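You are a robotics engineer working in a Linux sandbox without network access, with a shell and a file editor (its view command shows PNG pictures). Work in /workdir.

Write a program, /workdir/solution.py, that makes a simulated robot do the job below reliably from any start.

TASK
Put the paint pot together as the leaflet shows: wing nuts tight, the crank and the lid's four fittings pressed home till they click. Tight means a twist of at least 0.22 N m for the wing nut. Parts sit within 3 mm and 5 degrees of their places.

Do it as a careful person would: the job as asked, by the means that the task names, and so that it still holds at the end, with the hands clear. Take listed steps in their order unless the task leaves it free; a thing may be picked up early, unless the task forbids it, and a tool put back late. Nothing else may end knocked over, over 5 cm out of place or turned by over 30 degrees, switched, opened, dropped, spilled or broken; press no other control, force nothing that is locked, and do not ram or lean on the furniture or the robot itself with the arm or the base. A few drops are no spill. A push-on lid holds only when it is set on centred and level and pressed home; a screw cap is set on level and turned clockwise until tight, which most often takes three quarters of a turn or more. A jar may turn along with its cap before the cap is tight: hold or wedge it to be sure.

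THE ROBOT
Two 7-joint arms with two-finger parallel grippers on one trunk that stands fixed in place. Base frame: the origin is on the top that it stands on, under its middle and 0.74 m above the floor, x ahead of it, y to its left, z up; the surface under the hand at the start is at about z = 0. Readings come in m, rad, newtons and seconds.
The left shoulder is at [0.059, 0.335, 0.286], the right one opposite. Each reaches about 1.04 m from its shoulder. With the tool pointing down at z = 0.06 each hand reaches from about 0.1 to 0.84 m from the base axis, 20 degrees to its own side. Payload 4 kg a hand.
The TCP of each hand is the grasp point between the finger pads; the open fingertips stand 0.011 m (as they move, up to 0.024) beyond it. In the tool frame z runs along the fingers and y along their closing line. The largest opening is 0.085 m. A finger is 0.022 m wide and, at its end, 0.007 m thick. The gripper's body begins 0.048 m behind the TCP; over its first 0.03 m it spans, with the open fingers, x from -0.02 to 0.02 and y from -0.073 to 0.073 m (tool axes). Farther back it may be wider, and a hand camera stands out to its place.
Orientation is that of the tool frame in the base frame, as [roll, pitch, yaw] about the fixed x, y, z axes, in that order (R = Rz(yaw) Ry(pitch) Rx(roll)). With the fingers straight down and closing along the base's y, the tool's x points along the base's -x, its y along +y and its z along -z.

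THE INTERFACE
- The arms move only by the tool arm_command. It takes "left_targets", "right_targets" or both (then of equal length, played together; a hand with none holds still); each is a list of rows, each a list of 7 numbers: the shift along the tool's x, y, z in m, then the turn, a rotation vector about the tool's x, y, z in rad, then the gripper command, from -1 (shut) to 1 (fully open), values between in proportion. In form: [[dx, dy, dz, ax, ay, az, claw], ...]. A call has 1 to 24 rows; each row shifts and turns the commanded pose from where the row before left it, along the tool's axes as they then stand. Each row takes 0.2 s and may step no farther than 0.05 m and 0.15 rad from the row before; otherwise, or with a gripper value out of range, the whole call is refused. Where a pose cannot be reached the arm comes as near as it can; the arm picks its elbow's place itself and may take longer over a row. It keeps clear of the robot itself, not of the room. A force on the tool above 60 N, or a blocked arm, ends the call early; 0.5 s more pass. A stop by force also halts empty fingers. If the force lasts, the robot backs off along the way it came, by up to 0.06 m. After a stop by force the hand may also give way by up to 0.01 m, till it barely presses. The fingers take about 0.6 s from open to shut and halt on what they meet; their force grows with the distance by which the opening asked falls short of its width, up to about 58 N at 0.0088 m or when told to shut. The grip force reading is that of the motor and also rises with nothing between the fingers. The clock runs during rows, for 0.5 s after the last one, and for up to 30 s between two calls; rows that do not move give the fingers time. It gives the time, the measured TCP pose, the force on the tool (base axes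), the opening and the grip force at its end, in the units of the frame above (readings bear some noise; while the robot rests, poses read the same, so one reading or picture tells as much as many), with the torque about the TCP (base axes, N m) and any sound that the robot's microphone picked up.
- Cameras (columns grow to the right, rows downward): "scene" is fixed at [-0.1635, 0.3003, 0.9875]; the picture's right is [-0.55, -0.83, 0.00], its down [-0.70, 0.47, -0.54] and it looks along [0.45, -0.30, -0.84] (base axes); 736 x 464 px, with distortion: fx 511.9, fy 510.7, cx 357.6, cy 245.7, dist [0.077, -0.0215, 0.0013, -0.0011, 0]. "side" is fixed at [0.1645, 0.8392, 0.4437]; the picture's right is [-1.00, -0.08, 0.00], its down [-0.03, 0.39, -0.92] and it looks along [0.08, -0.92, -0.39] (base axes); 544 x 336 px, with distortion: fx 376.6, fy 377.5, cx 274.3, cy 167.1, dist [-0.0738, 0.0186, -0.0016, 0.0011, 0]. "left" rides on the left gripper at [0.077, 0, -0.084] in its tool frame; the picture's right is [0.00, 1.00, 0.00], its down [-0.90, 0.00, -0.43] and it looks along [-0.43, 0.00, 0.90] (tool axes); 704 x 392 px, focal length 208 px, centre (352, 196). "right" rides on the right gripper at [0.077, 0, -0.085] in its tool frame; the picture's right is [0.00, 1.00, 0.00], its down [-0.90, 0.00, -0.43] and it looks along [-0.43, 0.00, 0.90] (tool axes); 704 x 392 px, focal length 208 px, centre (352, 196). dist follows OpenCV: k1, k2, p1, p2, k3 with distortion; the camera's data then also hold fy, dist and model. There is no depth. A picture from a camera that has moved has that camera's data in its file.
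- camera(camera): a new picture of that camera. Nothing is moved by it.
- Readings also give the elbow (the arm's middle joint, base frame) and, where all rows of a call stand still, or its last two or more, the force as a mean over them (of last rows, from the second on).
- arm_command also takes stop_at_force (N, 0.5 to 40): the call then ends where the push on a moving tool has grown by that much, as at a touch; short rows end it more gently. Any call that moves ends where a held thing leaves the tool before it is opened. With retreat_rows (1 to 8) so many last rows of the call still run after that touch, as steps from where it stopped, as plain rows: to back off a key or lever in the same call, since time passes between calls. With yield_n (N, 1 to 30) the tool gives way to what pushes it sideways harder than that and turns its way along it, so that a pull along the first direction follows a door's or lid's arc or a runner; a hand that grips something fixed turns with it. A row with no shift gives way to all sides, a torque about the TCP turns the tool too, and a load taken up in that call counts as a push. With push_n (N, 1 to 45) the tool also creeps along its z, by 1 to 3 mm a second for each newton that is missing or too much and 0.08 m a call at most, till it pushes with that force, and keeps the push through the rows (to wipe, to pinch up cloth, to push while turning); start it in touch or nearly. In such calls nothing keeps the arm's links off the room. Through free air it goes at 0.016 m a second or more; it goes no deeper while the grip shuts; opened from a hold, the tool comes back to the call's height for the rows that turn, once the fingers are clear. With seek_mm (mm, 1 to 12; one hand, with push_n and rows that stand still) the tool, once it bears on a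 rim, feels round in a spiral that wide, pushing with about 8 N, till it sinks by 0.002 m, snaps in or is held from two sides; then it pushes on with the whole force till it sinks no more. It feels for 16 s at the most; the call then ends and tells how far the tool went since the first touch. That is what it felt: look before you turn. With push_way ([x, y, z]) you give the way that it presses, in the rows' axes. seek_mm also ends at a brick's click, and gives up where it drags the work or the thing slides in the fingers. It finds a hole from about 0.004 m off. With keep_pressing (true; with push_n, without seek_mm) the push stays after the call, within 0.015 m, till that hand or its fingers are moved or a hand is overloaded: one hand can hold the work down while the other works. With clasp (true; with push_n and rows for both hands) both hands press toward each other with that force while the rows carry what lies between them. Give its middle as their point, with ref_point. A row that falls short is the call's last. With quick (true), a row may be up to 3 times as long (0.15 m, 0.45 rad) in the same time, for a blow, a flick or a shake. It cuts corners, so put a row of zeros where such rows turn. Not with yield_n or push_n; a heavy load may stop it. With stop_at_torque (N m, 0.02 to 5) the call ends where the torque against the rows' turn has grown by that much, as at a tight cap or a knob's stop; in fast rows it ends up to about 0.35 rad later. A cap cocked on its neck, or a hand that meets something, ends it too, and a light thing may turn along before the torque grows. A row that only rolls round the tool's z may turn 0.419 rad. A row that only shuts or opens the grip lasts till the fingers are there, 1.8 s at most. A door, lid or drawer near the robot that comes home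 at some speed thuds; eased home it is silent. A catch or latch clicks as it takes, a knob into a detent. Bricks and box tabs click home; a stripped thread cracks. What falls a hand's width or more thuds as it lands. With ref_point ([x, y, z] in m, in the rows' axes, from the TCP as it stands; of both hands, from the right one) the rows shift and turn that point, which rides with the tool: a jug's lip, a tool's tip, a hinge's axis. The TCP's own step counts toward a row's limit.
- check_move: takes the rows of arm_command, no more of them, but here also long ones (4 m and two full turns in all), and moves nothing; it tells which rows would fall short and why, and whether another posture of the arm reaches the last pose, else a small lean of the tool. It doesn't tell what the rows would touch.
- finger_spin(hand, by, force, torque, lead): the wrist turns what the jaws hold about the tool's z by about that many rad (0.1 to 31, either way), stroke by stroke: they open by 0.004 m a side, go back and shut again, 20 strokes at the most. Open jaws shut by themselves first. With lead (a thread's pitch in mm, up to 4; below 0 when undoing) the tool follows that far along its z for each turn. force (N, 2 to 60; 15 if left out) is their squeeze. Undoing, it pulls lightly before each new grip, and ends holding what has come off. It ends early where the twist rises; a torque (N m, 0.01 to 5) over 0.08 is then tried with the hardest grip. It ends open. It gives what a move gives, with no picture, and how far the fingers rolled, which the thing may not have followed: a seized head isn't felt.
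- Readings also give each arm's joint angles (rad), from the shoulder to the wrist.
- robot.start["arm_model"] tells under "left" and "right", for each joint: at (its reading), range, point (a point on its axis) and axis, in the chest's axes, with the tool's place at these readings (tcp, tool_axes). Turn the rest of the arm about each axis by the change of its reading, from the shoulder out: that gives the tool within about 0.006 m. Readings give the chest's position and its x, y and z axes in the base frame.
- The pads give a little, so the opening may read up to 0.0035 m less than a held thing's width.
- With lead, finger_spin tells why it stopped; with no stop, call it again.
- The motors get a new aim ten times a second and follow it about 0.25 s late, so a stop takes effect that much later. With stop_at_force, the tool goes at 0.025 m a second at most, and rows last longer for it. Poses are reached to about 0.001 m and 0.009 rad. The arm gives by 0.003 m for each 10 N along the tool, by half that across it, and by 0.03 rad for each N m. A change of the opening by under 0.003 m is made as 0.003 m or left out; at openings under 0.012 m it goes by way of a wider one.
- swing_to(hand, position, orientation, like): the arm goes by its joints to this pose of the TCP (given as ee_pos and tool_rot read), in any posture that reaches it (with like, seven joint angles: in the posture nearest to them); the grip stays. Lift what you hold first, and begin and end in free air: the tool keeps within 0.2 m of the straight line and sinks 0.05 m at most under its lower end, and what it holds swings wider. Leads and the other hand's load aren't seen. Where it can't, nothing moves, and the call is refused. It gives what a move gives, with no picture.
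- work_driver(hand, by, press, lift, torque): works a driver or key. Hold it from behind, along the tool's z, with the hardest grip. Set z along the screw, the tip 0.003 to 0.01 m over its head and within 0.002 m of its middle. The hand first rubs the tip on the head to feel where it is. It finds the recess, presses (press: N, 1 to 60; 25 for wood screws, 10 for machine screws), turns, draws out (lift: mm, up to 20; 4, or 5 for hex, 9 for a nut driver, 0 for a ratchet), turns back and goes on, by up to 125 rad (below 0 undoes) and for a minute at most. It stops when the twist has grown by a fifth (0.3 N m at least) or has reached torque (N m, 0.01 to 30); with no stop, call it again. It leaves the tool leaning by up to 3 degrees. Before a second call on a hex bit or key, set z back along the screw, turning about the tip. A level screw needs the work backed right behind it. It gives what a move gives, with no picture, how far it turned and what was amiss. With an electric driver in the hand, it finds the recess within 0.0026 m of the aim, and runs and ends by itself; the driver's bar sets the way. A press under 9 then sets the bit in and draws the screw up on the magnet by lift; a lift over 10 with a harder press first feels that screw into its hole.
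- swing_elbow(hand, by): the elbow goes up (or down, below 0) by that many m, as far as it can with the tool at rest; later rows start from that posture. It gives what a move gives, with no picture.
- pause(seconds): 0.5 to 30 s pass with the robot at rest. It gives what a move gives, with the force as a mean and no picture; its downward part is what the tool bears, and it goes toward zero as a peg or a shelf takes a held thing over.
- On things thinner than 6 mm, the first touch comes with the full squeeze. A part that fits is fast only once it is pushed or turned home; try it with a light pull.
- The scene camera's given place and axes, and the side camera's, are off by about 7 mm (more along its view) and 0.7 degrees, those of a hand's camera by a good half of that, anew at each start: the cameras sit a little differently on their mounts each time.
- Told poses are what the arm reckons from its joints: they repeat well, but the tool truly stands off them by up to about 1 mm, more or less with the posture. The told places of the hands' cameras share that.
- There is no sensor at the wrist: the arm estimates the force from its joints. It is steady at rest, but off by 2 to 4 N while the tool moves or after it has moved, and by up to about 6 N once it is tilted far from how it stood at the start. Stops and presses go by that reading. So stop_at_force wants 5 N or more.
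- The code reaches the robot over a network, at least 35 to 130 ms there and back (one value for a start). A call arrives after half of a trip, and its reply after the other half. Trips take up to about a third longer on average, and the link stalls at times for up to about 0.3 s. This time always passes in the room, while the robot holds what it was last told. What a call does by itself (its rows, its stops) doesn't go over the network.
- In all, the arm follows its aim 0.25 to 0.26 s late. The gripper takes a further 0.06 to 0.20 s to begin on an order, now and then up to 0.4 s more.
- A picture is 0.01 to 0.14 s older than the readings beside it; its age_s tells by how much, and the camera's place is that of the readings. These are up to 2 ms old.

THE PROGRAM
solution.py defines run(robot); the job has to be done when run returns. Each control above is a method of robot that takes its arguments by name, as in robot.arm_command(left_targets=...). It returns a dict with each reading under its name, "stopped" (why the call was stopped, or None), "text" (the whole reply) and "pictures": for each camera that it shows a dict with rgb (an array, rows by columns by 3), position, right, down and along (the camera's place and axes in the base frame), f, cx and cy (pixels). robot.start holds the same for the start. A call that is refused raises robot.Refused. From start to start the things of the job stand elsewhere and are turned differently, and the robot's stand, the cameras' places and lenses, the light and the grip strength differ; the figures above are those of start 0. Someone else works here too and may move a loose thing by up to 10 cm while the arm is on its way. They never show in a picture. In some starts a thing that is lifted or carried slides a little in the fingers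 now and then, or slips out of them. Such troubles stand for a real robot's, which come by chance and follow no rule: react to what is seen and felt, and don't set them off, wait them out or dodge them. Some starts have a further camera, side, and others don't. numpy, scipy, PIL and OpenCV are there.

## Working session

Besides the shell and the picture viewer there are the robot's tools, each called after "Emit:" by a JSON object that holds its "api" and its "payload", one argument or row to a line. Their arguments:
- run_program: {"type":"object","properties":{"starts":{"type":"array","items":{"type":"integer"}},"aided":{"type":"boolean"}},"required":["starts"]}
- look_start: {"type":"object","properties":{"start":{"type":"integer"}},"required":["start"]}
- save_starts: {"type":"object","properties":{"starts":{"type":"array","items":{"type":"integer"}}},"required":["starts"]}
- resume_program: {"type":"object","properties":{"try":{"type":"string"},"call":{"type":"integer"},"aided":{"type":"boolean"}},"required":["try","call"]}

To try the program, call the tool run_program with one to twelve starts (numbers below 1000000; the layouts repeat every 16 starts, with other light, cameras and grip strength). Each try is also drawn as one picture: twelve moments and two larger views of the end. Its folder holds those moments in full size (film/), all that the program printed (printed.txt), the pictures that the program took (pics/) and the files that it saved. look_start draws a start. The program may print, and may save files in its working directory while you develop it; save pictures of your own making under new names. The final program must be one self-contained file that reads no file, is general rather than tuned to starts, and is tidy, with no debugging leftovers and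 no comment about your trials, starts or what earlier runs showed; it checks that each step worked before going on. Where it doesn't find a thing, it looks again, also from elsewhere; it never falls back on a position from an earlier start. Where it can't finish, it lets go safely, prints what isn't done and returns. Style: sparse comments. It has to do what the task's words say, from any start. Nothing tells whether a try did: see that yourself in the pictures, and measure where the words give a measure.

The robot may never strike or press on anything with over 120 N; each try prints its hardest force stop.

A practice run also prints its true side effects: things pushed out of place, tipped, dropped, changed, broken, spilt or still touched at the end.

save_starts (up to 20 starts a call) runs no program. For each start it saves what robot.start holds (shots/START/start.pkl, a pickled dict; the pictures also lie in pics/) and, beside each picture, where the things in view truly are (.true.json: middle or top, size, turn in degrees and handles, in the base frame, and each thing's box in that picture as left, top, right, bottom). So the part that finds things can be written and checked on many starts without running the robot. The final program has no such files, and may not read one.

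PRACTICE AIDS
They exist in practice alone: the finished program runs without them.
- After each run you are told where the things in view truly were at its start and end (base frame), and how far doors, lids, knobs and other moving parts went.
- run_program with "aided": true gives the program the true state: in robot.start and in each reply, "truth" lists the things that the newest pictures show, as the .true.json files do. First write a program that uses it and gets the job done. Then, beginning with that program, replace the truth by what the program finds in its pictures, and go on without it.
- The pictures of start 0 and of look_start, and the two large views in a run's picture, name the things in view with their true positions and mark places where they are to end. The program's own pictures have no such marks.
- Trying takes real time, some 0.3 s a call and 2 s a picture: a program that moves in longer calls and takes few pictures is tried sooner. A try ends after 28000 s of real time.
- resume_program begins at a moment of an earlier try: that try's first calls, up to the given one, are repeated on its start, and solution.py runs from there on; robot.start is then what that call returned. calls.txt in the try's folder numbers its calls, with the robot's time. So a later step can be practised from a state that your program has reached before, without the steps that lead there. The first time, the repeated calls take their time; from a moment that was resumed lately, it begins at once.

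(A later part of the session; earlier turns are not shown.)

```bash
cd /workdir; cat src/e_cell.py src/d_plan.py
```

```text
# ---------------------------------------------------------------- looking about

SIGHT = LENS @ spin(Y, 15 * DEG)
SURVEY = [(0.36, 0.26), (0.2, 0.38), (0.2, 0.12), (0.36, -0.01), (0.2, -0.14), (0.38, -0.26), (0.2, -0.39), (0.38, -0.48)]
FLOORS = 0.0, BOARD_TOP
BASE_HEIGHTS = {"pot": BOARD_TOP, "lid": BOARD_TOP + 0.106}


class Cell:
    """What is known of the workplace, and the means to learn more."""

    def __init__(self, robot):
        self.robot, self.state = robot, robot.start
        self.random = np.random.default_rng(0)
        self.parts, self.bench, self.stand = make_parts(), make_bench(), make_stand()
        self.unexplored = Body("unexplored", [box(None, (0, 900), (-900, 900), (0, 190))], np.eye(4))
        self.arms = [Arm(self, "left"), Arm(self, "right")]
        self.base, self.doubt, self.done = self.parts["pot"], False, 0

    @property
    def holder(self):
        return next((arm for arm in self.arms if arm.load), None)

    def known(self, without=()):
        bodies = [self.stand, self.unexplored, self.bench, *self.parts.values()]
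        return [body for body in bodies if body.pose is not None and body not in without]

    def loose(self):
        return [part for part in self.parts.values() if part.seat is None and part is not self.base]

    def fix(self, part):
        """From now on the part counts as one with the pot."""
        part.seat = inv(self.base.pose) @ part.pose

    def follow_base(self):
        for part in self.parts.values():
            if part.seat is not None:
                part.pose = self.base.pose @ part.seat

    def rebase(self, base):
        members = [part for part in self.parts.values() if part not in self.loose() and part is not base]
        self.base, base.seat = base, None
        for part in members:
            self.fix(part)

    def viewpoint(self, arm, points, distance, seen, steepest, turning, avoid):
        """The posture from which an arm's camera best sees the points from a new side."""
        target = points.mean(0)
        slants, azimuths = np.array([(0, 0)] + list(product(np.arange(20, steepest + 1, 20) * DEG, circle(12)))).T
        eyes = shift(target) @ spin(Z, azimuths) @ spin(Y, slants) @ rise(distance) @ DOWN
        bodies = arm.obstacles()
        solid = [body for body in bodies[:-1] if distances([body], points, limit=0.01).max() > 0.001]
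        covered = np.array([hidden(solid, eye, points) for eye in eyes[:, :3, 3]])
        if arm.other.load:
            covered |= [in_line_of_sight(*arm.other.spheres(), eye, points).any(1) for eye in eyes[:, :3, 3]]
        costs = 5 * covered.mean(1) + 0.5 * np.abs(slants - (steepest - 40) * DEG * 2)
        for picture in seen:
            way = target - picture.pose[:3, 3]
            costs += 3 * np.maximum(1.1 - np.arccos(np.abs(eyes[:, :3, 2] @ way / norm(way)).clip(0, 1)), 0)
        tools = (eyes[:, None] @ spin(Z, circle(12)) @ inv(SIGHT)).reshape(-1, 4, 4)
        costs = np.repeat(costs, 12) + 2 * norm(tools[:, :3, 3] - arm.tool[:3, 3], axis=1)
        costs += 0.2 * self.random.random(len(costs))
        for picture in seen:
            costs += turning * np.maximum(tools[:, :3, 1] @ picture.pose[:3, 0], 0)
        free = hand_room(bodies + avoid, tools, arm.gap, 0.03) > 0.025
        return arm.posture(tools[free, None], costs[free], haste=0.6, avoid=avoid) if free.any() else None

    def glance(self, points, distance, seen=(), arms=None, steepest=40, turning=0.0, avoid=()):
        """Takes a picture of the points with a hand's camera."""
        for _ in range(5):
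            best = None
            for farther, arm in product((0, 0.03, 0.07, 0.12, 0.2), arms or self.arms):
                if best is None or best.cost > 4.5 + 12 * farther + turning or best.farther == farther:
                    view = self.viewpoint(arm, points, distance + farther, seen, steepest, turning, list(avoid))
                    if view and (best is None or view.cost + 12 * farther < best.cost):
                        best, best.cost, best.farther = view, view.cost + 12 * farther, farther
            if best is None:
                break
            with suppress(NoWay):
                best.arm.travel(best)
                best.arm.rest()
                log("glance", best.arm.name, "cost %.1f" % best.cost, "dist %.2f" % norm((best.arm.tool @ LENS)[:3, 3] - points.mean(0)))  #DEBUG
                return best.arm.picture()
        raise Setback("no view of the place")

    def look_at(self, centre, distance, spread=0.01, count=2):
        points = centre + spread * np.array([[0, 0, 0], [1, 0, 0], [-1, 0, 0], [0, 1, 0], [0, -1, 0]])
        pictures = []
        for _ in range(count):
            pictures.append(self.glance(points, distance, pictures))
        return pictures

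    def survey(self, jitter=0.0):
        """Pictures of the whole top from above."""
        pictures = []
        for spot in SURVEY:
            arm = self.arms[spot[1] < 0]
            eye = shift(np.r_[spot, 0.33] + jitter * self.random.uniform(-1, 1, 3) * [1, 0.5, 0.3])
            yaws = np.array([0, 25, -25, 50, -50, 90, -90]) * DEG
            tools = eye @ spin(Z, yaws - arm.side * np.pi / 2) @ DOWN @ inv(SIGHT)
            free = hand_room(arm.obstacles(), tools, arm.gap) > 0.02
            posture = arm.posture(tools[free, None], 2 * np.abs(yaws[free])) if free.any() else None
            try:
                if posture:
                    arm.travel(posture)
                    pictures.append(arm.picture())
            except Setback as setback:
                print(setback)
        if len(pictures) < 4:
            raise Setback("too little of the top was seen")
        return pictures

    def sort_out(self, parts, pictures, centre=None, reach=1.0):
        """Finds parts on the top, the large ones first, within reach of a centre."""
        corners = apply(self.bench.pose, np.array([[-0.4, -0.57, 0], [0.3, 0.575, 0]]))[:, :2]
        centre = corners.mean(0) if centre is None else centre[:2]
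        low, high = np.clip([centre - reach, centre + reach], *corners)
        search = Search(pictures, low, np.maximum(high, low + 0.05), self.known(parts))
        for kinds in (["pot"], ["lid", "gasket"], ["liner"], ["washer"], SMALL_KINDS):
            group = [part for part in parts if part.kind in kinds]
            parts = [part for part in parts if part not in group]
            identify(group, search, self.known(group + parts), FLOORS)
            search.leave_out([part for part in group if part.pose is not None])
            for part in group:  #DEBUG
                report(self, part, "sorted", part.pose is not None and part.option.match)  #DEBUG

    def explore(self):
        """Finds the board and the parts, and how the cameras sit on the hands."""
        bench, lid, pot = self.bench, self.parts["lid"], self.parts["pot"]
        pictures = self.survey()
        for jitter in (0.05, 0.08, 0):
            guesses = Search(pictures, (0.0, -0.66), (0.62, 0.5), [self.stand]).guesses(bench, 0, 0.0, [0.0])
            if guesses:
                bench.pose = guesses[0][1]
                fit({bench: slack(5, 0.5, 0.1, 1)}, pictures, [])
                for name, place in HOLDERS.items():
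                    self.parts[name].pose = bench.pose @ shift(np.array(place) * MM)
                slacks = {bench: slack(5, 0.5, 0.1, 1), lid: slack(5, 1, 0.5, 3), pot: slack(5, 0.5, 0.1, 1)}
                fit(slacks, pictures, self.known([self.unexplored]), (8, 5, 3, 2, 1), mounts=True)
                bench.pose = levelled(bench.pose, 0.0)
                log("bench", bench.pose[:3, 3], agreement(bench, pictures, [])[0])  #DEBUG
                if agreement(bench, pictures, [])[0] > 0.3:
                    break
            if not jitter:
                raise Setback("the board wasn't found")
            pictures = self.survey(jitter)
        self.unexplored.pose = None
        self.sort_out(list(self.parts.values()), pictures)
        for part in (pot, lid):
            if part.pose is None:
                self.locate(part)
        close = []
        for arm in self.arms[::-1]:
            seen = []
            for _ in range(4):
                seen.append(self.glance(lid.centre()[None], 0.21, seen, [arm], turning=4))
            close += seen
        pot.pose = self.by_studs(pot.pose, pictures + close)
        slacks = {lid: slack(5, 1, 0.5, 3), pot: slack(5, 1, 0.2, 2)}
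        fit(slacks, close, self.known(), (8, 5, 3, 2, 1, 1), mounts=True)
        fit({bench: slack(5, 0.5, 0.1, 1)}, pictures, self.known())
        bench.pose = levelled(bench.pose, 0.0)
        for part in self.known([self.stand, bench, lid]):
            fit({part: slack(4, 2, 0.1 / part.reach)}, pictures, self.known())
        for part in self.known([self.stand, bench]):  #DEBUG
            report(self, part, "explored", agreement(part, pictures, self.known())[0])  #DEBUG

    def by_studs(self, pose, pictures):
        """The pot's pose, turned so that its studs stand where they are seen and about as in the leaflet."""
        pot = self.parts["pot"]
        turns = heading(self.bench.pose) - heading(pose) + np.arange(-45, 46, 1.5) * DEG
        return best_turn(Body("studs", pot.pieces[3:]), pose, turns, pictures, self.known([pot]))

    def confirm(self, part, pictures):
        """Sharpens a part's pose; tells whether every picture that shows it bears that out."""
        if part.pose is None:
            return False
        known = self.known()
        match = polish(part, pictures, known, self.random)
        if part.kind == "pot":
            part.pose = self.by_studs(part.pose, pictures)
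        lay_down(part, pictures, known, FLOORS + (HOLDERS.get(part.name, (0, 0, 0))[2] * MM,))
        singles = [agreement(part, [picture], known) for picture in pictures]
        shown = [single for single, share in singles if share > 0.25]
        report(self, part, "confirm", match, np.round(singles, 2).tolist())  #DEBUG
        return match > PLAIN and len(shown) > 1 and min(shown) > 0.75 * PLAIN

    def recognise(self, part, pictures):
        """Finds a part in close pictures, where it was thought to be or near there."""
        centre = part.centre()
        for other in self.loose():
            if other is not part and other.pose is not None and norm(other.centre() - centre) < 0.06 + other.reach:
                earlier = other.pose
                fit({other: slack(3, 2, 0.15 / other.reach)}, pictures, self.known(), (4, 2, 1))
                match, share = agreement(other, pictures, self.known())
                if match < 0.55 or share < 0.4:
                    other.pose = earlier
        if not part.round and part.kind in SMALL_KINDS and lean(part.pose) < 0.2:
            part.pose = best_turn(part, part.pose, circle(36), pictures, self.known())
        earlier = part.pose
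        self.sort_out([part], pictures, centre, 0.03 + part.reach)
        if part.pose is None:
            part.pose = earlier
        if self.confirm(part, pictures):
            return True
        part.pose = None
        self.sort_out([part], pictures, centre, 0.13 + part.reach)
        return self.confirm(part, pictures)

    def hunt(self, part, everywhere):
        """Looks for a part round where it was last, or over the whole top."""
        if everywhere or part.last is None:
            pictures = self.survey(0.05)
            return self.sort_out([part] if part is self.base else self.loose(), pictures)
        pictures = self.look_at(part.last * [1, 1, 0] + 0.03 * UP, 0.3, 0.09, 3)
        self.sort_out([part], pictures, part.last, 0.3)
        if part.pose is None and part is not self.base:
            middle = self.base.centre()[:2]
            search = Search(pictures, middle - 0.12, middle + 0.12, [self.bench])
            tops = [0.1, 0.106, 0.012] if self.base.kind == "pot" else [0.006]
            identify([part], search, self.known(), self.base.pose[2, 3] + np.array(tops))

    def locate(self, part):
        """Measures where a part is, from close by."""
        for attempt in range(4):
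            if part.pose is None:
                self.hunt(part, everywhere=attempt > 1)
            if part.pose is not None:
                part.last = part.centre()
                pictures = self.look_at(part.last, 0.13 + 1.1 * part.reach, 0.5 * part.reach)
                if self.recognise(part, pictures):
                    if part is not self.base and norm((part.centre() - self.base.centre())[:2]) < 0.09:
                        self.measure_base(pictures)
                    return
                part.pose = None
        raise Lost(f"the {part.name} wasn't found")

    def measure_base(self, pictures):
        """Refits the pot, or its lid once that is on; tells whether the pictures bear it out."""
        base, earlier = self.base, self.base.pose
        base.pose = levelled(earlier, BASE_HEIGHTS[base.kind])
        fit({base: slack(2, 0.3, 0.3, 1)}, pictures, self.known(), (5, 3, 2, 1, 1))
        match, share = agreement(base, pictures, self.known())
        report(self, base, "base", match, share)  #DEBUG
        if match < 0.42:
            base.pose = earlier
        self.follow_base()
        self.doubt = match < 0.42
        return not self.doubt

    def locate_base(self):
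        """Measures the pot afresh from close by."""
        members = [part for part in self.parts.values() if part.seat is not None]
        pictures = self.look_at(self.base.centre(), 0.22, 0.05)
        if not self.measure_base(pictures):
            earlier = self.base.pose
            for part in members:
                part.pose = None
            try:
                search = Search(pictures, earlier[:2, 3] - 0.2, earlier[:2, 3] + 0.2, [self.bench])
                identify([self.base], search, [], [BASE_HEIGHTS[self.base.kind]])
                if not self.confirm(self.base, pictures):
                    self.base.pose = earlier
                    raise Setback("the pot wasn't found")
            finally:
                self.follow_base()


# ---------------------------------------------------------------- choosing grasps

PAD_SPOTS = np.array(list(product((0, 3, -3, 5.5, -5.5, 7.5, -7.5), (13, 10, 7, 5, 3.5, 2.2))))
STEEPEST = 62 * DEG


def tilt(tools):
    return np.arccos(np.clip(-tools[..., 2, 2], -1, 1))


def grasps_at(part, frame, width, spread, pitch, target, arm):
    """The best places on the pads for a hold, each with an opening and a way in."""
    others = arm.obstacles([part])
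    sideways, depth = PAD_SPOTS.T
    grasps = frame @ shift(np.c_[-sideways, 0 * depth, depth] * MM - fingertip(width) * UP)
    margin = np.minimum(11 - np.abs(sideways) - abs(spread * np.cos(pitch)),
                        depth - abs(spread * np.sin(pitch)))
    floor = tip_room(others, part.pose @ grasps, width)
    seated = tip_room(others, rise(target.early) @ target.seats[::3, None] @ grasps, width, 0.01).max(0)
    costs = 4 / np.maximum(margin, 0.1) + np.abs(sideways) / 60 + 0.5 / depth + 0.2 * (floor < 0.001)
    fit = np.flatnonzero((margin > 1) & (floor > -0.0005) & (seated > 0.0005))
    fit = fit[np.argsort(costs[fit])][:12]
    if not len(fit):
        return []
    tools = part.pose @ grasps[fit]
    options = []
    ways = [UP, -tools[0, :3, 2]]
    if tilt(tools[0]) < 0.2 or distances(others, apply(shift(0.01 * ways[1]) @ part.pose, part.skin)).min() < 0:
        ways.pop()
    for (detour, way), side in product(enumerate(ways), (0.008, 0.004)):
        opening = width + 2 * side
        paths = shift(np.outer([0.085, 0.06, 0.04, 0.02, 0.007, 0], way)) @ tools[:, None]
        room = hand_room(others, paths, opening, 0.007)
        own = hand_room([part], paths[:, 3:], opening, 0.002).min(1)
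        spare = room[:, :-1].min(1)
        cost = costs[fit] + 200 * np.maximum(0.006 - spare, 0) + 60 * (0.008 - side) + 0.3 * detour
        for k in np.flatnonzero((room[:, -1] > -0.0005) & (own > 0.001) & (spare > 0.0025)):
            options.append(SimpleNamespace(cost=cost[k], grasp=grasps[fit[k]], width=width, opening=opening,
                                           path=paths[k, [0, 2, 5]], touch=floor[fit[k]] < 0.001))
        if options and spare.max() > 0.005:
            break
    return sorted(options, key=lambda option: option.cost)[:3]


def release_at(part, grasp, width, target, arm):
    """The best way to set a held part on one of the target's seats."""
    paths = rise(np.linspace(target.hover, target.early, 4)) @ (target.seats @ grasp)[:, None]
    costs = np.zeros(len(paths)) + target.costs
    free = np.flatnonzero((np.abs(arm.solve(paths[:, -1])) < LIMITS - 0.12).all(2).any(0))
    others = arm.obstacles([part])
    for gap in (width + 0.006, width):
        if not len(free):
            return None
        room = hand_room(others, np.concatenate([paths[free], rise(0.005) @ paths[free, -1:]], 1), gap, 0.007)
        spare = np.delete(room, 3, 1).min(1)
        costs[free] += 100 * np.maximum(0.006 - spare, 0)
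        free = free[(room[:, 3] > 0.0005) & (spare > 0.0025)]
    posture = arm.posture(paths[free], costs[free]) if len(free) else None
    if posture:
        posture.seat = target.seats[free[posture.index]]
    return posture


def plan_move(cell, part, target, enough=0.0, holds=None):
    """An arm and a grasp that take the part from where it is to the target, or None."""
    pitches, holds = circle(24), holds or part.holds
    frames = np.concatenate([frame @ spin(Y, pitches) for frame, *_ in holds])
    taken, put = part.pose @ frames, target.seats[0] @ frames
    skew = np.abs(taken[:, 2, 1])
    costs = 0.9 * (tilt(taken) ** 2 + tilt(put) ** 2) + 5 * skew + 0.1 * cell.random.random(len(frames))
    costs += np.repeat([cost for *_, cost in holds], 24)
    usable = np.flatnonzero((tilt(taken) < STEEPEST) & (tilt(put) < STEEPEST + 0.3) & (skew < 0.45))
    best = None
    for arm in sorted(cell.arms, key=lambda arm: norm(arm.shoulder - part.centre())) if len(usable) else ():
        reached = (np.abs(arm.solve(taken[usable] @ rise(-0.01))) < LIMITS - 0.1).all(2).any(0)
        for tried, k in enumerate(sorted(usable[reached], key=costs.__getitem__)[:200]):
            if best and best.cost < max(costs[k] + 1.2 + 0.04 * tried, enough):
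                break
            for option in grasps_at(part, frames[k], *holds[k // 24][1:3], pitches[k % 24], target, arm):
                option.cost += costs[k]
                pick = None if best and option.cost + 0.4 > best.cost else arm.posture([option.path])
                if pick is None:
                    break
                place = release_at(part, option.grasp, option.width, target, arm)
                if place:
                    option.cost += pick.cost + place.cost
                    if best is None or option.cost < best.cost:
                        best = SimpleNamespace(**vars(option), arm=arm, pick=pick, place=place)
                    break
    return best
```

```bash
cd /workdir; cat src/d_arm.py
```

```text
# ---------------------------------------------------------------- the arms

LINKS = 0.4208, 0.3143, 0.3095
LIMITS = np.array([3.05, 2.2, 3.05, 2.53, 3.05, 2.04, 3.05])
SWIVELS = np.repeat([0, 15, -15, 30, -30, 50, -50, 70, -70], 2) * DEG
WRIST_SIDES = np.tile([1, -1], len(SWIVELS) // 2)
WIDEST = 0.0853
LENS = shift([0.077, 0, -0.0845]) @ spin(Y, -25.5 * DEG)


def fingertip(gap):
    """How far the fingertips stand beyond the TCP."""
    return np.sqrt(0.0575 ** 2 - (gap / 2 - 0.0057) ** 2) - 0.033


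@lru_cache(maxsize=None)
def hand_spheres(gap_mm):
    """The hand, with camera and wrist, as centres and radii in the tool frame."""
    inner, tip = gap_mm / 2, fingertip(gap_mm * MM) / MM
    knuckle = inner + 25.5, tip - 51
    finger = [(x, inner + 3.75, tip - z, 3.75) for x in (-7.2, -2.4, 2.4, 7.2)
              for z in range(4, 35, 5)]
    finger += [(x, inner + y, tip, 0) for x in (-11, 11) for y in (0, 7.5)]
    for start, end, xs, radius in (((inner + 8, tip - 34), knuckle, (-6, 6), 7.5),
                                   (knuckle, (62, -63.5 - 0.28 * gap_mm), (-6, 6), 8),
                                   ((inner + 7.5, tip - 44.5), (13, -77.5), (-13, 0, 13), 6.5)):
        finger += [(x, y, z, radius) for x in xs for y, z in np.linspace(start, end, 4)]
    rest = [(0, y, -81, 20) for y in (-25, 0, 25)]
    rest += [(26 * np.cos(a), 26 * np.sin(a), -90, 13) for a in circle(8)]
    rest += [(0, 0, -112, 40), (0, 0, -135, 40), (-46, 0, -92, 18), (-46, 0, -112, 18)]
    rest += [(82, 0, -94, 23), (55, 0, -100, 15)] + [(68, y, -160, 25) for y in (-28, 0, 28)]
    rest += [(0, 0, z, 52) for z in (-175, -210, -245, -280)]
    spheres = np.vstack([finger, np.array(finger) * [1, -1, 1, 1], rest]) * MM
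    return spheres[:, :3], spheres[:, 3]


def tip_room(bodies, tools, gap, thickness=0.0):
    half = gap / 2 + thickness
    corners = np.array(list(product((-0.011, 0.011), (-half, half), [fingertip(gap)])))
    return distances(bodies, apply(tools, corners), limit=0.005).min(-1)


def hand_room(bodies, tools, gap, limit=0.05):
    centres, radii = hand_spheres(round(gap / MM))
    return distances(bodies, apply(tools, centres), radii, limit).min(-1)


class Arm:
    def __init__(self, cell, name):
        self.cell, self.name = cell, name
        self.side = 1 if name == "left" else -1
        self.signs = np.array([-1, 1, 1, 1, 1, 1, 1] if name == "left" else [1, 1, -1, 1, -1, 1, -1])
        self.shoulder = np.array([0.06, 0.33 * self.side, 0.286])
        self.aim, self.claw = self.tool, 1.0
        self.load = self.grip = self.width = self.origin = None
        self.troubles, self.barred = 0, []
        self.mount = np.zeros(6)
        resting = shift([0.38, 0.4 * self.side, 0.46]) @ DOWN
        self.home = self.solve(resting[None])[0, 0]
        links = self.as_body(self.home, resting).pieces[:3]
        self.at_home = Body(name, links + [Piece(None, 110, -190, 25, frame=resting)], np.eye(4))

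    @property
    def other(self):
        return self.cell.arms[self.side > 0]

    def reading(self, what):
        return np.array(self.cell.state[f"{self.name}_{what}"])

    @property
    def joints(self):
        return self.reading("joint angles") * self.signs

    @property
    def gap(self):
        return float(self.reading("finger_gap"))

    @property
    def tool(self):
        pose = shift(self.reading("ee_pos"))
        pose[:3, :3] = Rotation.from_euler("xyz", self.reading("tool_rot")).as_matrix()
        return pose

    def forward(self, joints):
        """Elbow, wrist and tool pose."""
        q = np.moveaxis(joints, -1, 0)
        elbow = shift(self.shoulder) @ spin(Z, q[0]) @ spin(Y, q[1]) @ rise(LINKS[0])
        wrist = elbow @ spin(Z, q[2]) @ spin(Y, q[3]) @ rise(LINKS[1])
        tool = wrist @ spin(Z, q[4]) @ spin(Y, q[5]) @ spin(Z, q[6] + np.pi) @ rise(LINKS[2])
        return elbow[..., :3, 3], wrist[..., :3, 3], tool

    def solve(self, tools):
        """Joint angles for each elbow swivel and wrist side (first axis) and each tool pose."""
        wrist = tools[:, :3, 3] - LINKS[2] * tools[:, :3, 2] - self.shoulder
        span = norm(wrist, axis=1)[:, None]
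        along = wrist / span
        upward = UP - along * along[:, 2:]
        upward /= norm(upward, axis=1)[:, None]
        foot = np.minimum((LINKS[0] ** 2 - LINKS[1] ** 2 + span ** 2) / (2 * span), LINKS[0])
        swivel = SWIVELS[:, None, None]
        elbow = foot * along + np.sqrt(LINKS[0] ** 2 - foot ** 2) * (
            np.cos(swivel) * upward + np.sin(swivel) * np.cross(along, upward))
        side = np.where((elbow * wrist)[..., :2].sum(-1) < 0, -1, 1)
        q1 = np.arctan2(side * elbow[..., 1], side * elbow[..., 0])
        q2 = side * np.arctan2(np.hypot(elbow[..., 0], elbow[..., 1]), elbow[..., 2])
        upper = spin(Z, q1) @ spin(Y, q2)
        fore = ((wrist - elbow)[..., None, :] @ upper[..., :3, :3])[..., 0, :]
        q3 = np.arctan2(fore[..., 1], fore[..., 0])
        q4 = np.arctan2(np.hypot(fore[..., 0], fore[..., 1]), fore[..., 2])
        left = np.swapaxes(upper @ spin(Z, q3) @ spin(Y, q4), -1, -2)[..., :3, :3] @ tools[:, :3, :3]
        side = WRIST_SIDES[:, None]
        q5 = np.arctan2(side * left[..., 1, 2], side * left[..., 0, 2])
        q6 = side * np.arccos(np.clip(left[..., 2, 2], -1, 1))
        q7 = np.arctan2(-side * left[..., 2, 1], side * left[..., 2, 0])
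        joints = np.stack([q1, q2, q3, q4, q5, q6, q7], -1)
        joints[:, span[:, 0] > LINKS[0] + LINKS[1] - 0.015] = 9
        return joints

    def as_body(self, joints, tool):
        elbow, wrist, _ = self.forward(joints)
        hand = [box(None, *spans, frame=tool) for spans in (
            ((-13, 13), (-55, 55), (-40, 25)), ((-65, 45), (-75, 75), (-135, -35)), ((40, 105), (-55, 55), (-190, -70)))]
        return Body(self.name, [rod(self.shoulder, elbow + 0.15 * (elbow - self.shoulder), 0.07),
                                rod(elbow, wrist + 0.2 * (wrist - elbow), 0.065),
                                rod(wrist, tool[:3, 3] - 0.1 * tool[:3, 2], 0.055), *hand], np.eye(4))

    def obstacles(self, without=(), now=False):
        """What this arm must keep off. An idle other arm counts as gone home, unless asked as of now."""
        other = self.other
        limb = other.as_body(other.joints, other.tool) if now or other.load else other.at_home
        return self.cell.known([self.load, *without]) + [limb]

    def spheres(self):
        """Centres and radii that stand in for the arm in pictures."""
        elbow, wrist, _ = self.forward(self.joints)
        centres, radii = hand_spheres(round(self.gap / MM))
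        links = np.vstack([np.linspace(self.shoulder, elbow, 8), np.linspace(elbow, wrist, 7)])
        return np.vstack([apply(self.tool, centres), links]), np.r_[radii, np.full(len(links), 0.055)]

    def picture(self):
        shot = self.cell.robot.camera(camera=self.name)["pictures"][self.name]
        return Picture(self, shot, [np.concatenate(both) for both in zip(self.spheres(), self.other.spheres())])

    def link_room(self, bodies, joints):
        elbow, wrist, tool = self.forward(joints)
        upper = np.linspace(0.45 * self.shoulder + 0.55 * elbow, elbow, 3, axis=-2)
        fore = np.linspace(elbow, wrist, 5, axis=-2)[..., 1:, :]
        hand = apply(tool, np.array([[0, 0, -0.02], [0.03, 0, -0.1], [0.02, 0, -0.18]]))
        folded = norm(upper[..., None, :] - hand[..., None, :, :], axis=-1).min((-1, -2)) - 0.15
        return np.minimum(distances(bodies, np.concatenate([upper, fore], -2), 0.066).min(-1), folded)

    def posture(self, paths, costs=0.0, haste=0.15, avoid=()):
        """Picks the tool path, and the posture at its start, that the arm follows most easily."""
        paths = np.asarray(paths)
        joints = self.solve(paths.reshape(-1, 4, 4)).reshape(len(SWIVELS), *paths.shape[:2], 7)
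        spare = (LIMITS - np.abs(joints)).min((2, 3))
        jumps = np.abs(np.diff(joints, axis=2)).max((2, 3), initial=0)
        cost = (costs + (np.abs(SWIVELS) + 0.3 * (WRIST_SIDES < 0))[:, None]
                + 3 * np.maximum(0.5 - spare, 0) + 4 * np.maximum(0.45 - np.abs(joints[..., 5]).min(2), 0)
                + 6 * np.maximum(np.abs(joints[..., 0]).max(2) - 1.8, 0)
                + 0.15 * np.abs(joints[..., 4]).max(2) + haste * np.abs(joints[:, :, 0] - self.joints).max(2))
        for barred in self.barred:
            spare[np.abs(joints[:, :, 0] - barred)[..., :5].max(2) < 0.45] = 0
        usable = np.argwhere((spare > 0.12) & (jumps < 0.7))
        usable = usable[np.argsort(cost[tuple(usable.T)])]
        bodies = self.obstacles() + list(avoid)
        for first in range(0, len(usable), 30):
            batch = usable[first:first + 30]
            room = self.link_room(bodies, joints[tuple(batch.T)]).min(1)
            for option, index in batch[room > 0.02][:1]:
                return SimpleNamespace(arm=self, cost=cost[option, index], index=index,
                                       joints=joints[option, index, 0], path=paths[index])
        return None

    def room(self, bodies, joints):
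        model_error = self.tool[:3, 3] - self.forward(self.joints)[2][:3, 3]
        nearness = np.exp(-norm(joints - self.joints, axis=1))
        tools = shift(np.outer(nearness, model_error)) @ self.forward(joints)[2]
        room = np.minimum(self.link_room(bodies, joints), hand_room(bodies, tools, self.gap))
        if self.load:
            room = np.minimum(room, distances(bodies, apply(tools @ self.grip, self.load.skin)).min(-1))
        return room

    def route(self, goal):
        """Postures that lead to the goal, in swings that touch nothing."""
        start, bodies = self.joints, self.obstacles(now=True)
        ends = self.forward(np.array([start, goal]))[2]
        end_room = self.room(bodies, np.array([start, goal]))

        @lru_cache(maxsize=None)
        def toll(a, b):
            span = np.abs(np.subtract(b, a))
            joints = np.linspace(a, b, int(span @ [40, 40, 30, 30, 20, 20, 8]) + 2)
            track = self.forward(joints)[2][:, :3, 3]
            if (norm(track - np.linspace(track[0], track[-1], len(track)), axis=1).max() > 0.17
                    or track[:, 2].min() < min(track[0, 2], track[-1, 2]) - 0.04):
                return np.inf
            near_ends = end_room - 0.002 + 0.1 * norm(track[:, None] - ends[:, :3, 3], axis=2)
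            room = self.room(bodies, joints)
            spare = room[room < near_ends.min(1)].min(initial=0.03)
            return 300 * (0.03 - spare) if spare > 0.01 else np.inf

        def length(via):
            return np.abs(np.diff([start, *via, goal], axis=0)).max(1).sum() + 0.3 * len(via)

        if end_room[1] < 0.003:
            return None
        lifted = []
        for joints, tool in zip((start, goal), ends):
            options = self.solve(rise([0.04, 0.1, 0.18, 0.26]) @ tool)
            nearest = np.abs(options - joints).sum(2).argmin(0)
            lifted.append([q for q in options[nearest, range(4)] if (np.abs(q) < LIMITS - 0.05).all()])
        vias = [[]] + [[q] for q in lifted[0] + lifted[1]] + [list(pair) for pair in product(*lifted)]
        for _ in range(2):
            best, least = None, np.inf
            for via in sorted(vias, key=length):
                cost, stops = length(via), [tuple(q) for q in (start, *via, goal)]
                for leg in zip(stops, stops[1:]):
                    cost += toll(*leg) if cost < least else 0
                if cost < least:
                    best, least = via + [goal], cost
            if best:
                return best
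            middles = (start + goal) / 2 + self.cell.random.normal(size=(60, 7)) * 0.4
            middles = middles[(np.abs(middles) < LIMITS - 0.1).all(1) & (middles[:, 3] > 0.3)]
            vias = [via for middle in middles[self.room(bodies, middles) > 0.045]
                    for via in ([middle], lifted[0][1:2] + [middle] + lifted[1][1:2])]
        return None

    def order(self, control, aim=None, **arguments):
        """Gives the robot an order that ends at an aim; tells why it stopped early, if it did."""
        state = self.cell.state = getattr(self.cell.robot, control)(**arguments)
        self.aim = self.tool if aim is None or state["stopped"] else aim
        if self.cell.holder:
            self.cell.holder.check_load(state["text"])
        return state["stopped"]

    def rest(self, seconds=0.5):
        self.order("pause", self.aim, seconds=seconds)

    def check_load(self, news):
        part = self.load
        part.tight |= "snap" in news
        if "left the tool" in news or self.gap < min(0.4 * self.width, 0.0015):
            self.load, part.pose, part.last = None, None, self.tool[:3, 3]
            self.open_to(self.width + 0.007)
            if part.last[2] < 0.25:
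                self.cell.doubt = True
                self.line(rise(0.04) @ self.tool, stop_at_force=10)
            raise Setback(f"the {part.name} slipped out of the fingers")
        if abs(self.gap - self.width) > 0.003:
            self.width, self.troubles = self.gap, 2
            raise Setback(f"the {part.name} has twisted in the fingers")

    def halted(self, why):
        self.cell.doubt, self.aim = True, self.tool
        self.rest(1.0)
        raise Setback(f"the {self.name} arm was halted: {why}")

    def leg(self, goal, splits=3):
        """Swings straight to a posture, in shorter legs if the robot refuses a long one."""
        tool = self.forward(goal)[2]
        try:
            stopped = self.order("swing_to", tool, hand=self.name, position=tool[:3, 3].tolist(),
                                 orientation=Rotation.from_matrix(tool[:3, :3]).as_euler("xyz").tolist(),
                                 like=(goal * self.signs).tolist())
        except self.cell.robot.Refused:
            log("REFUSED", splits)  #DEBUG
            return splits > 0 and self.leg((self.joints + goal) / 2, splits - 1) and self.leg(goal, splits - 1)
        if stopped:
            self.halted(stopped)
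        return True

    def swing(self, goal):
        """Goes through free air to a posture."""
        for easings_left in (2, 1, 0):
            route = self.route(goal)
            if route and all(map(self.leg, route)):
                return
            if not easings_left or self.room(self.obstacles(now=True), self.joints[None])[0] > 0.045:
                break
            self.ease_off()
        self.barred.append(goal)
        log("no way", self.name, self.joints, goal)  #DEBUG
        raise NoWay(f"no free way for the {self.name} arm")

    def ease_off(self):
        """Draws the hand a little way off, to where it has most room."""
        ways = [UP, -self.tool[:3, 2], [0, self.side, 0.5], [1, 0, 0.5], [-1, 0, 0.5]]
        paths = shift(np.multiply.outer(ways, [0.01, 0.025, 0.04]).swapaxes(1, 2)) @ self.tool
        room = hand_room(self.obstacles(now=True), paths, self.gap, 0.08).sum(1)
        self.line(paths[room.argmax(), -1], stop_at_force=12)

    def park(self):
        if np.abs(self.joints - self.home)[:6].max() > 0.15:
            self.swing(np.r_[self.home[:6], self.joints[6]])

    def travel(self, posture):
        try:
            if not self.other.load:
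                self.other.park()
        except NoWay:
            self.park()
            self.other.park()
        self.swing(posture.joints)

    def rows(self, rows, **options):
        for first in range(0, len(rows), 24):
            batch = [[*map(float, row), self.claw] for row in rows[first:first + 24]]
            aim = reduce(np.matmul, map(screw, rows[first:first + 24]), self.aim)
            stopped = self.order("arm_command", aim, **{f"{self.name}_targets": batch}, **options)
            if stopped:
                return stopped
        return None

    def line(self, goal, step=0.03, **options):
        whole = unscrew(inv(self.aim) @ goal)
        path = between(self.aim, goal, int(max(norm(whole[:3]) / step, norm(whole[3:]) / 0.12)) + 2)
        return self.rows([unscrew(inv(a) @ b) for a, b in zip(path, path[1:])], **options)

    def settle(self, goal, **options):
        force = self.reading("force")
        for _ in range(3):
            stopped = self.line(goal, **options)
            miss = unscrew(inv(self.tool) @ goal)
            if not stopped and norm(miss[:3]) < 0.0013 and norm(miss[3:]) < 0.014:
                break
            if stopped or norm(miss[:3]) > 0.01 or norm(self.reading("force") - force) > 11:
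                self.halted(stopped or "it fell short")
            self.aim = self.tool

    def open_to(self, gap):
        self.claw = float(np.clip(2 * gap / WIDEST - 1, -1, 1))
        self.rows([np.zeros(6)])
```

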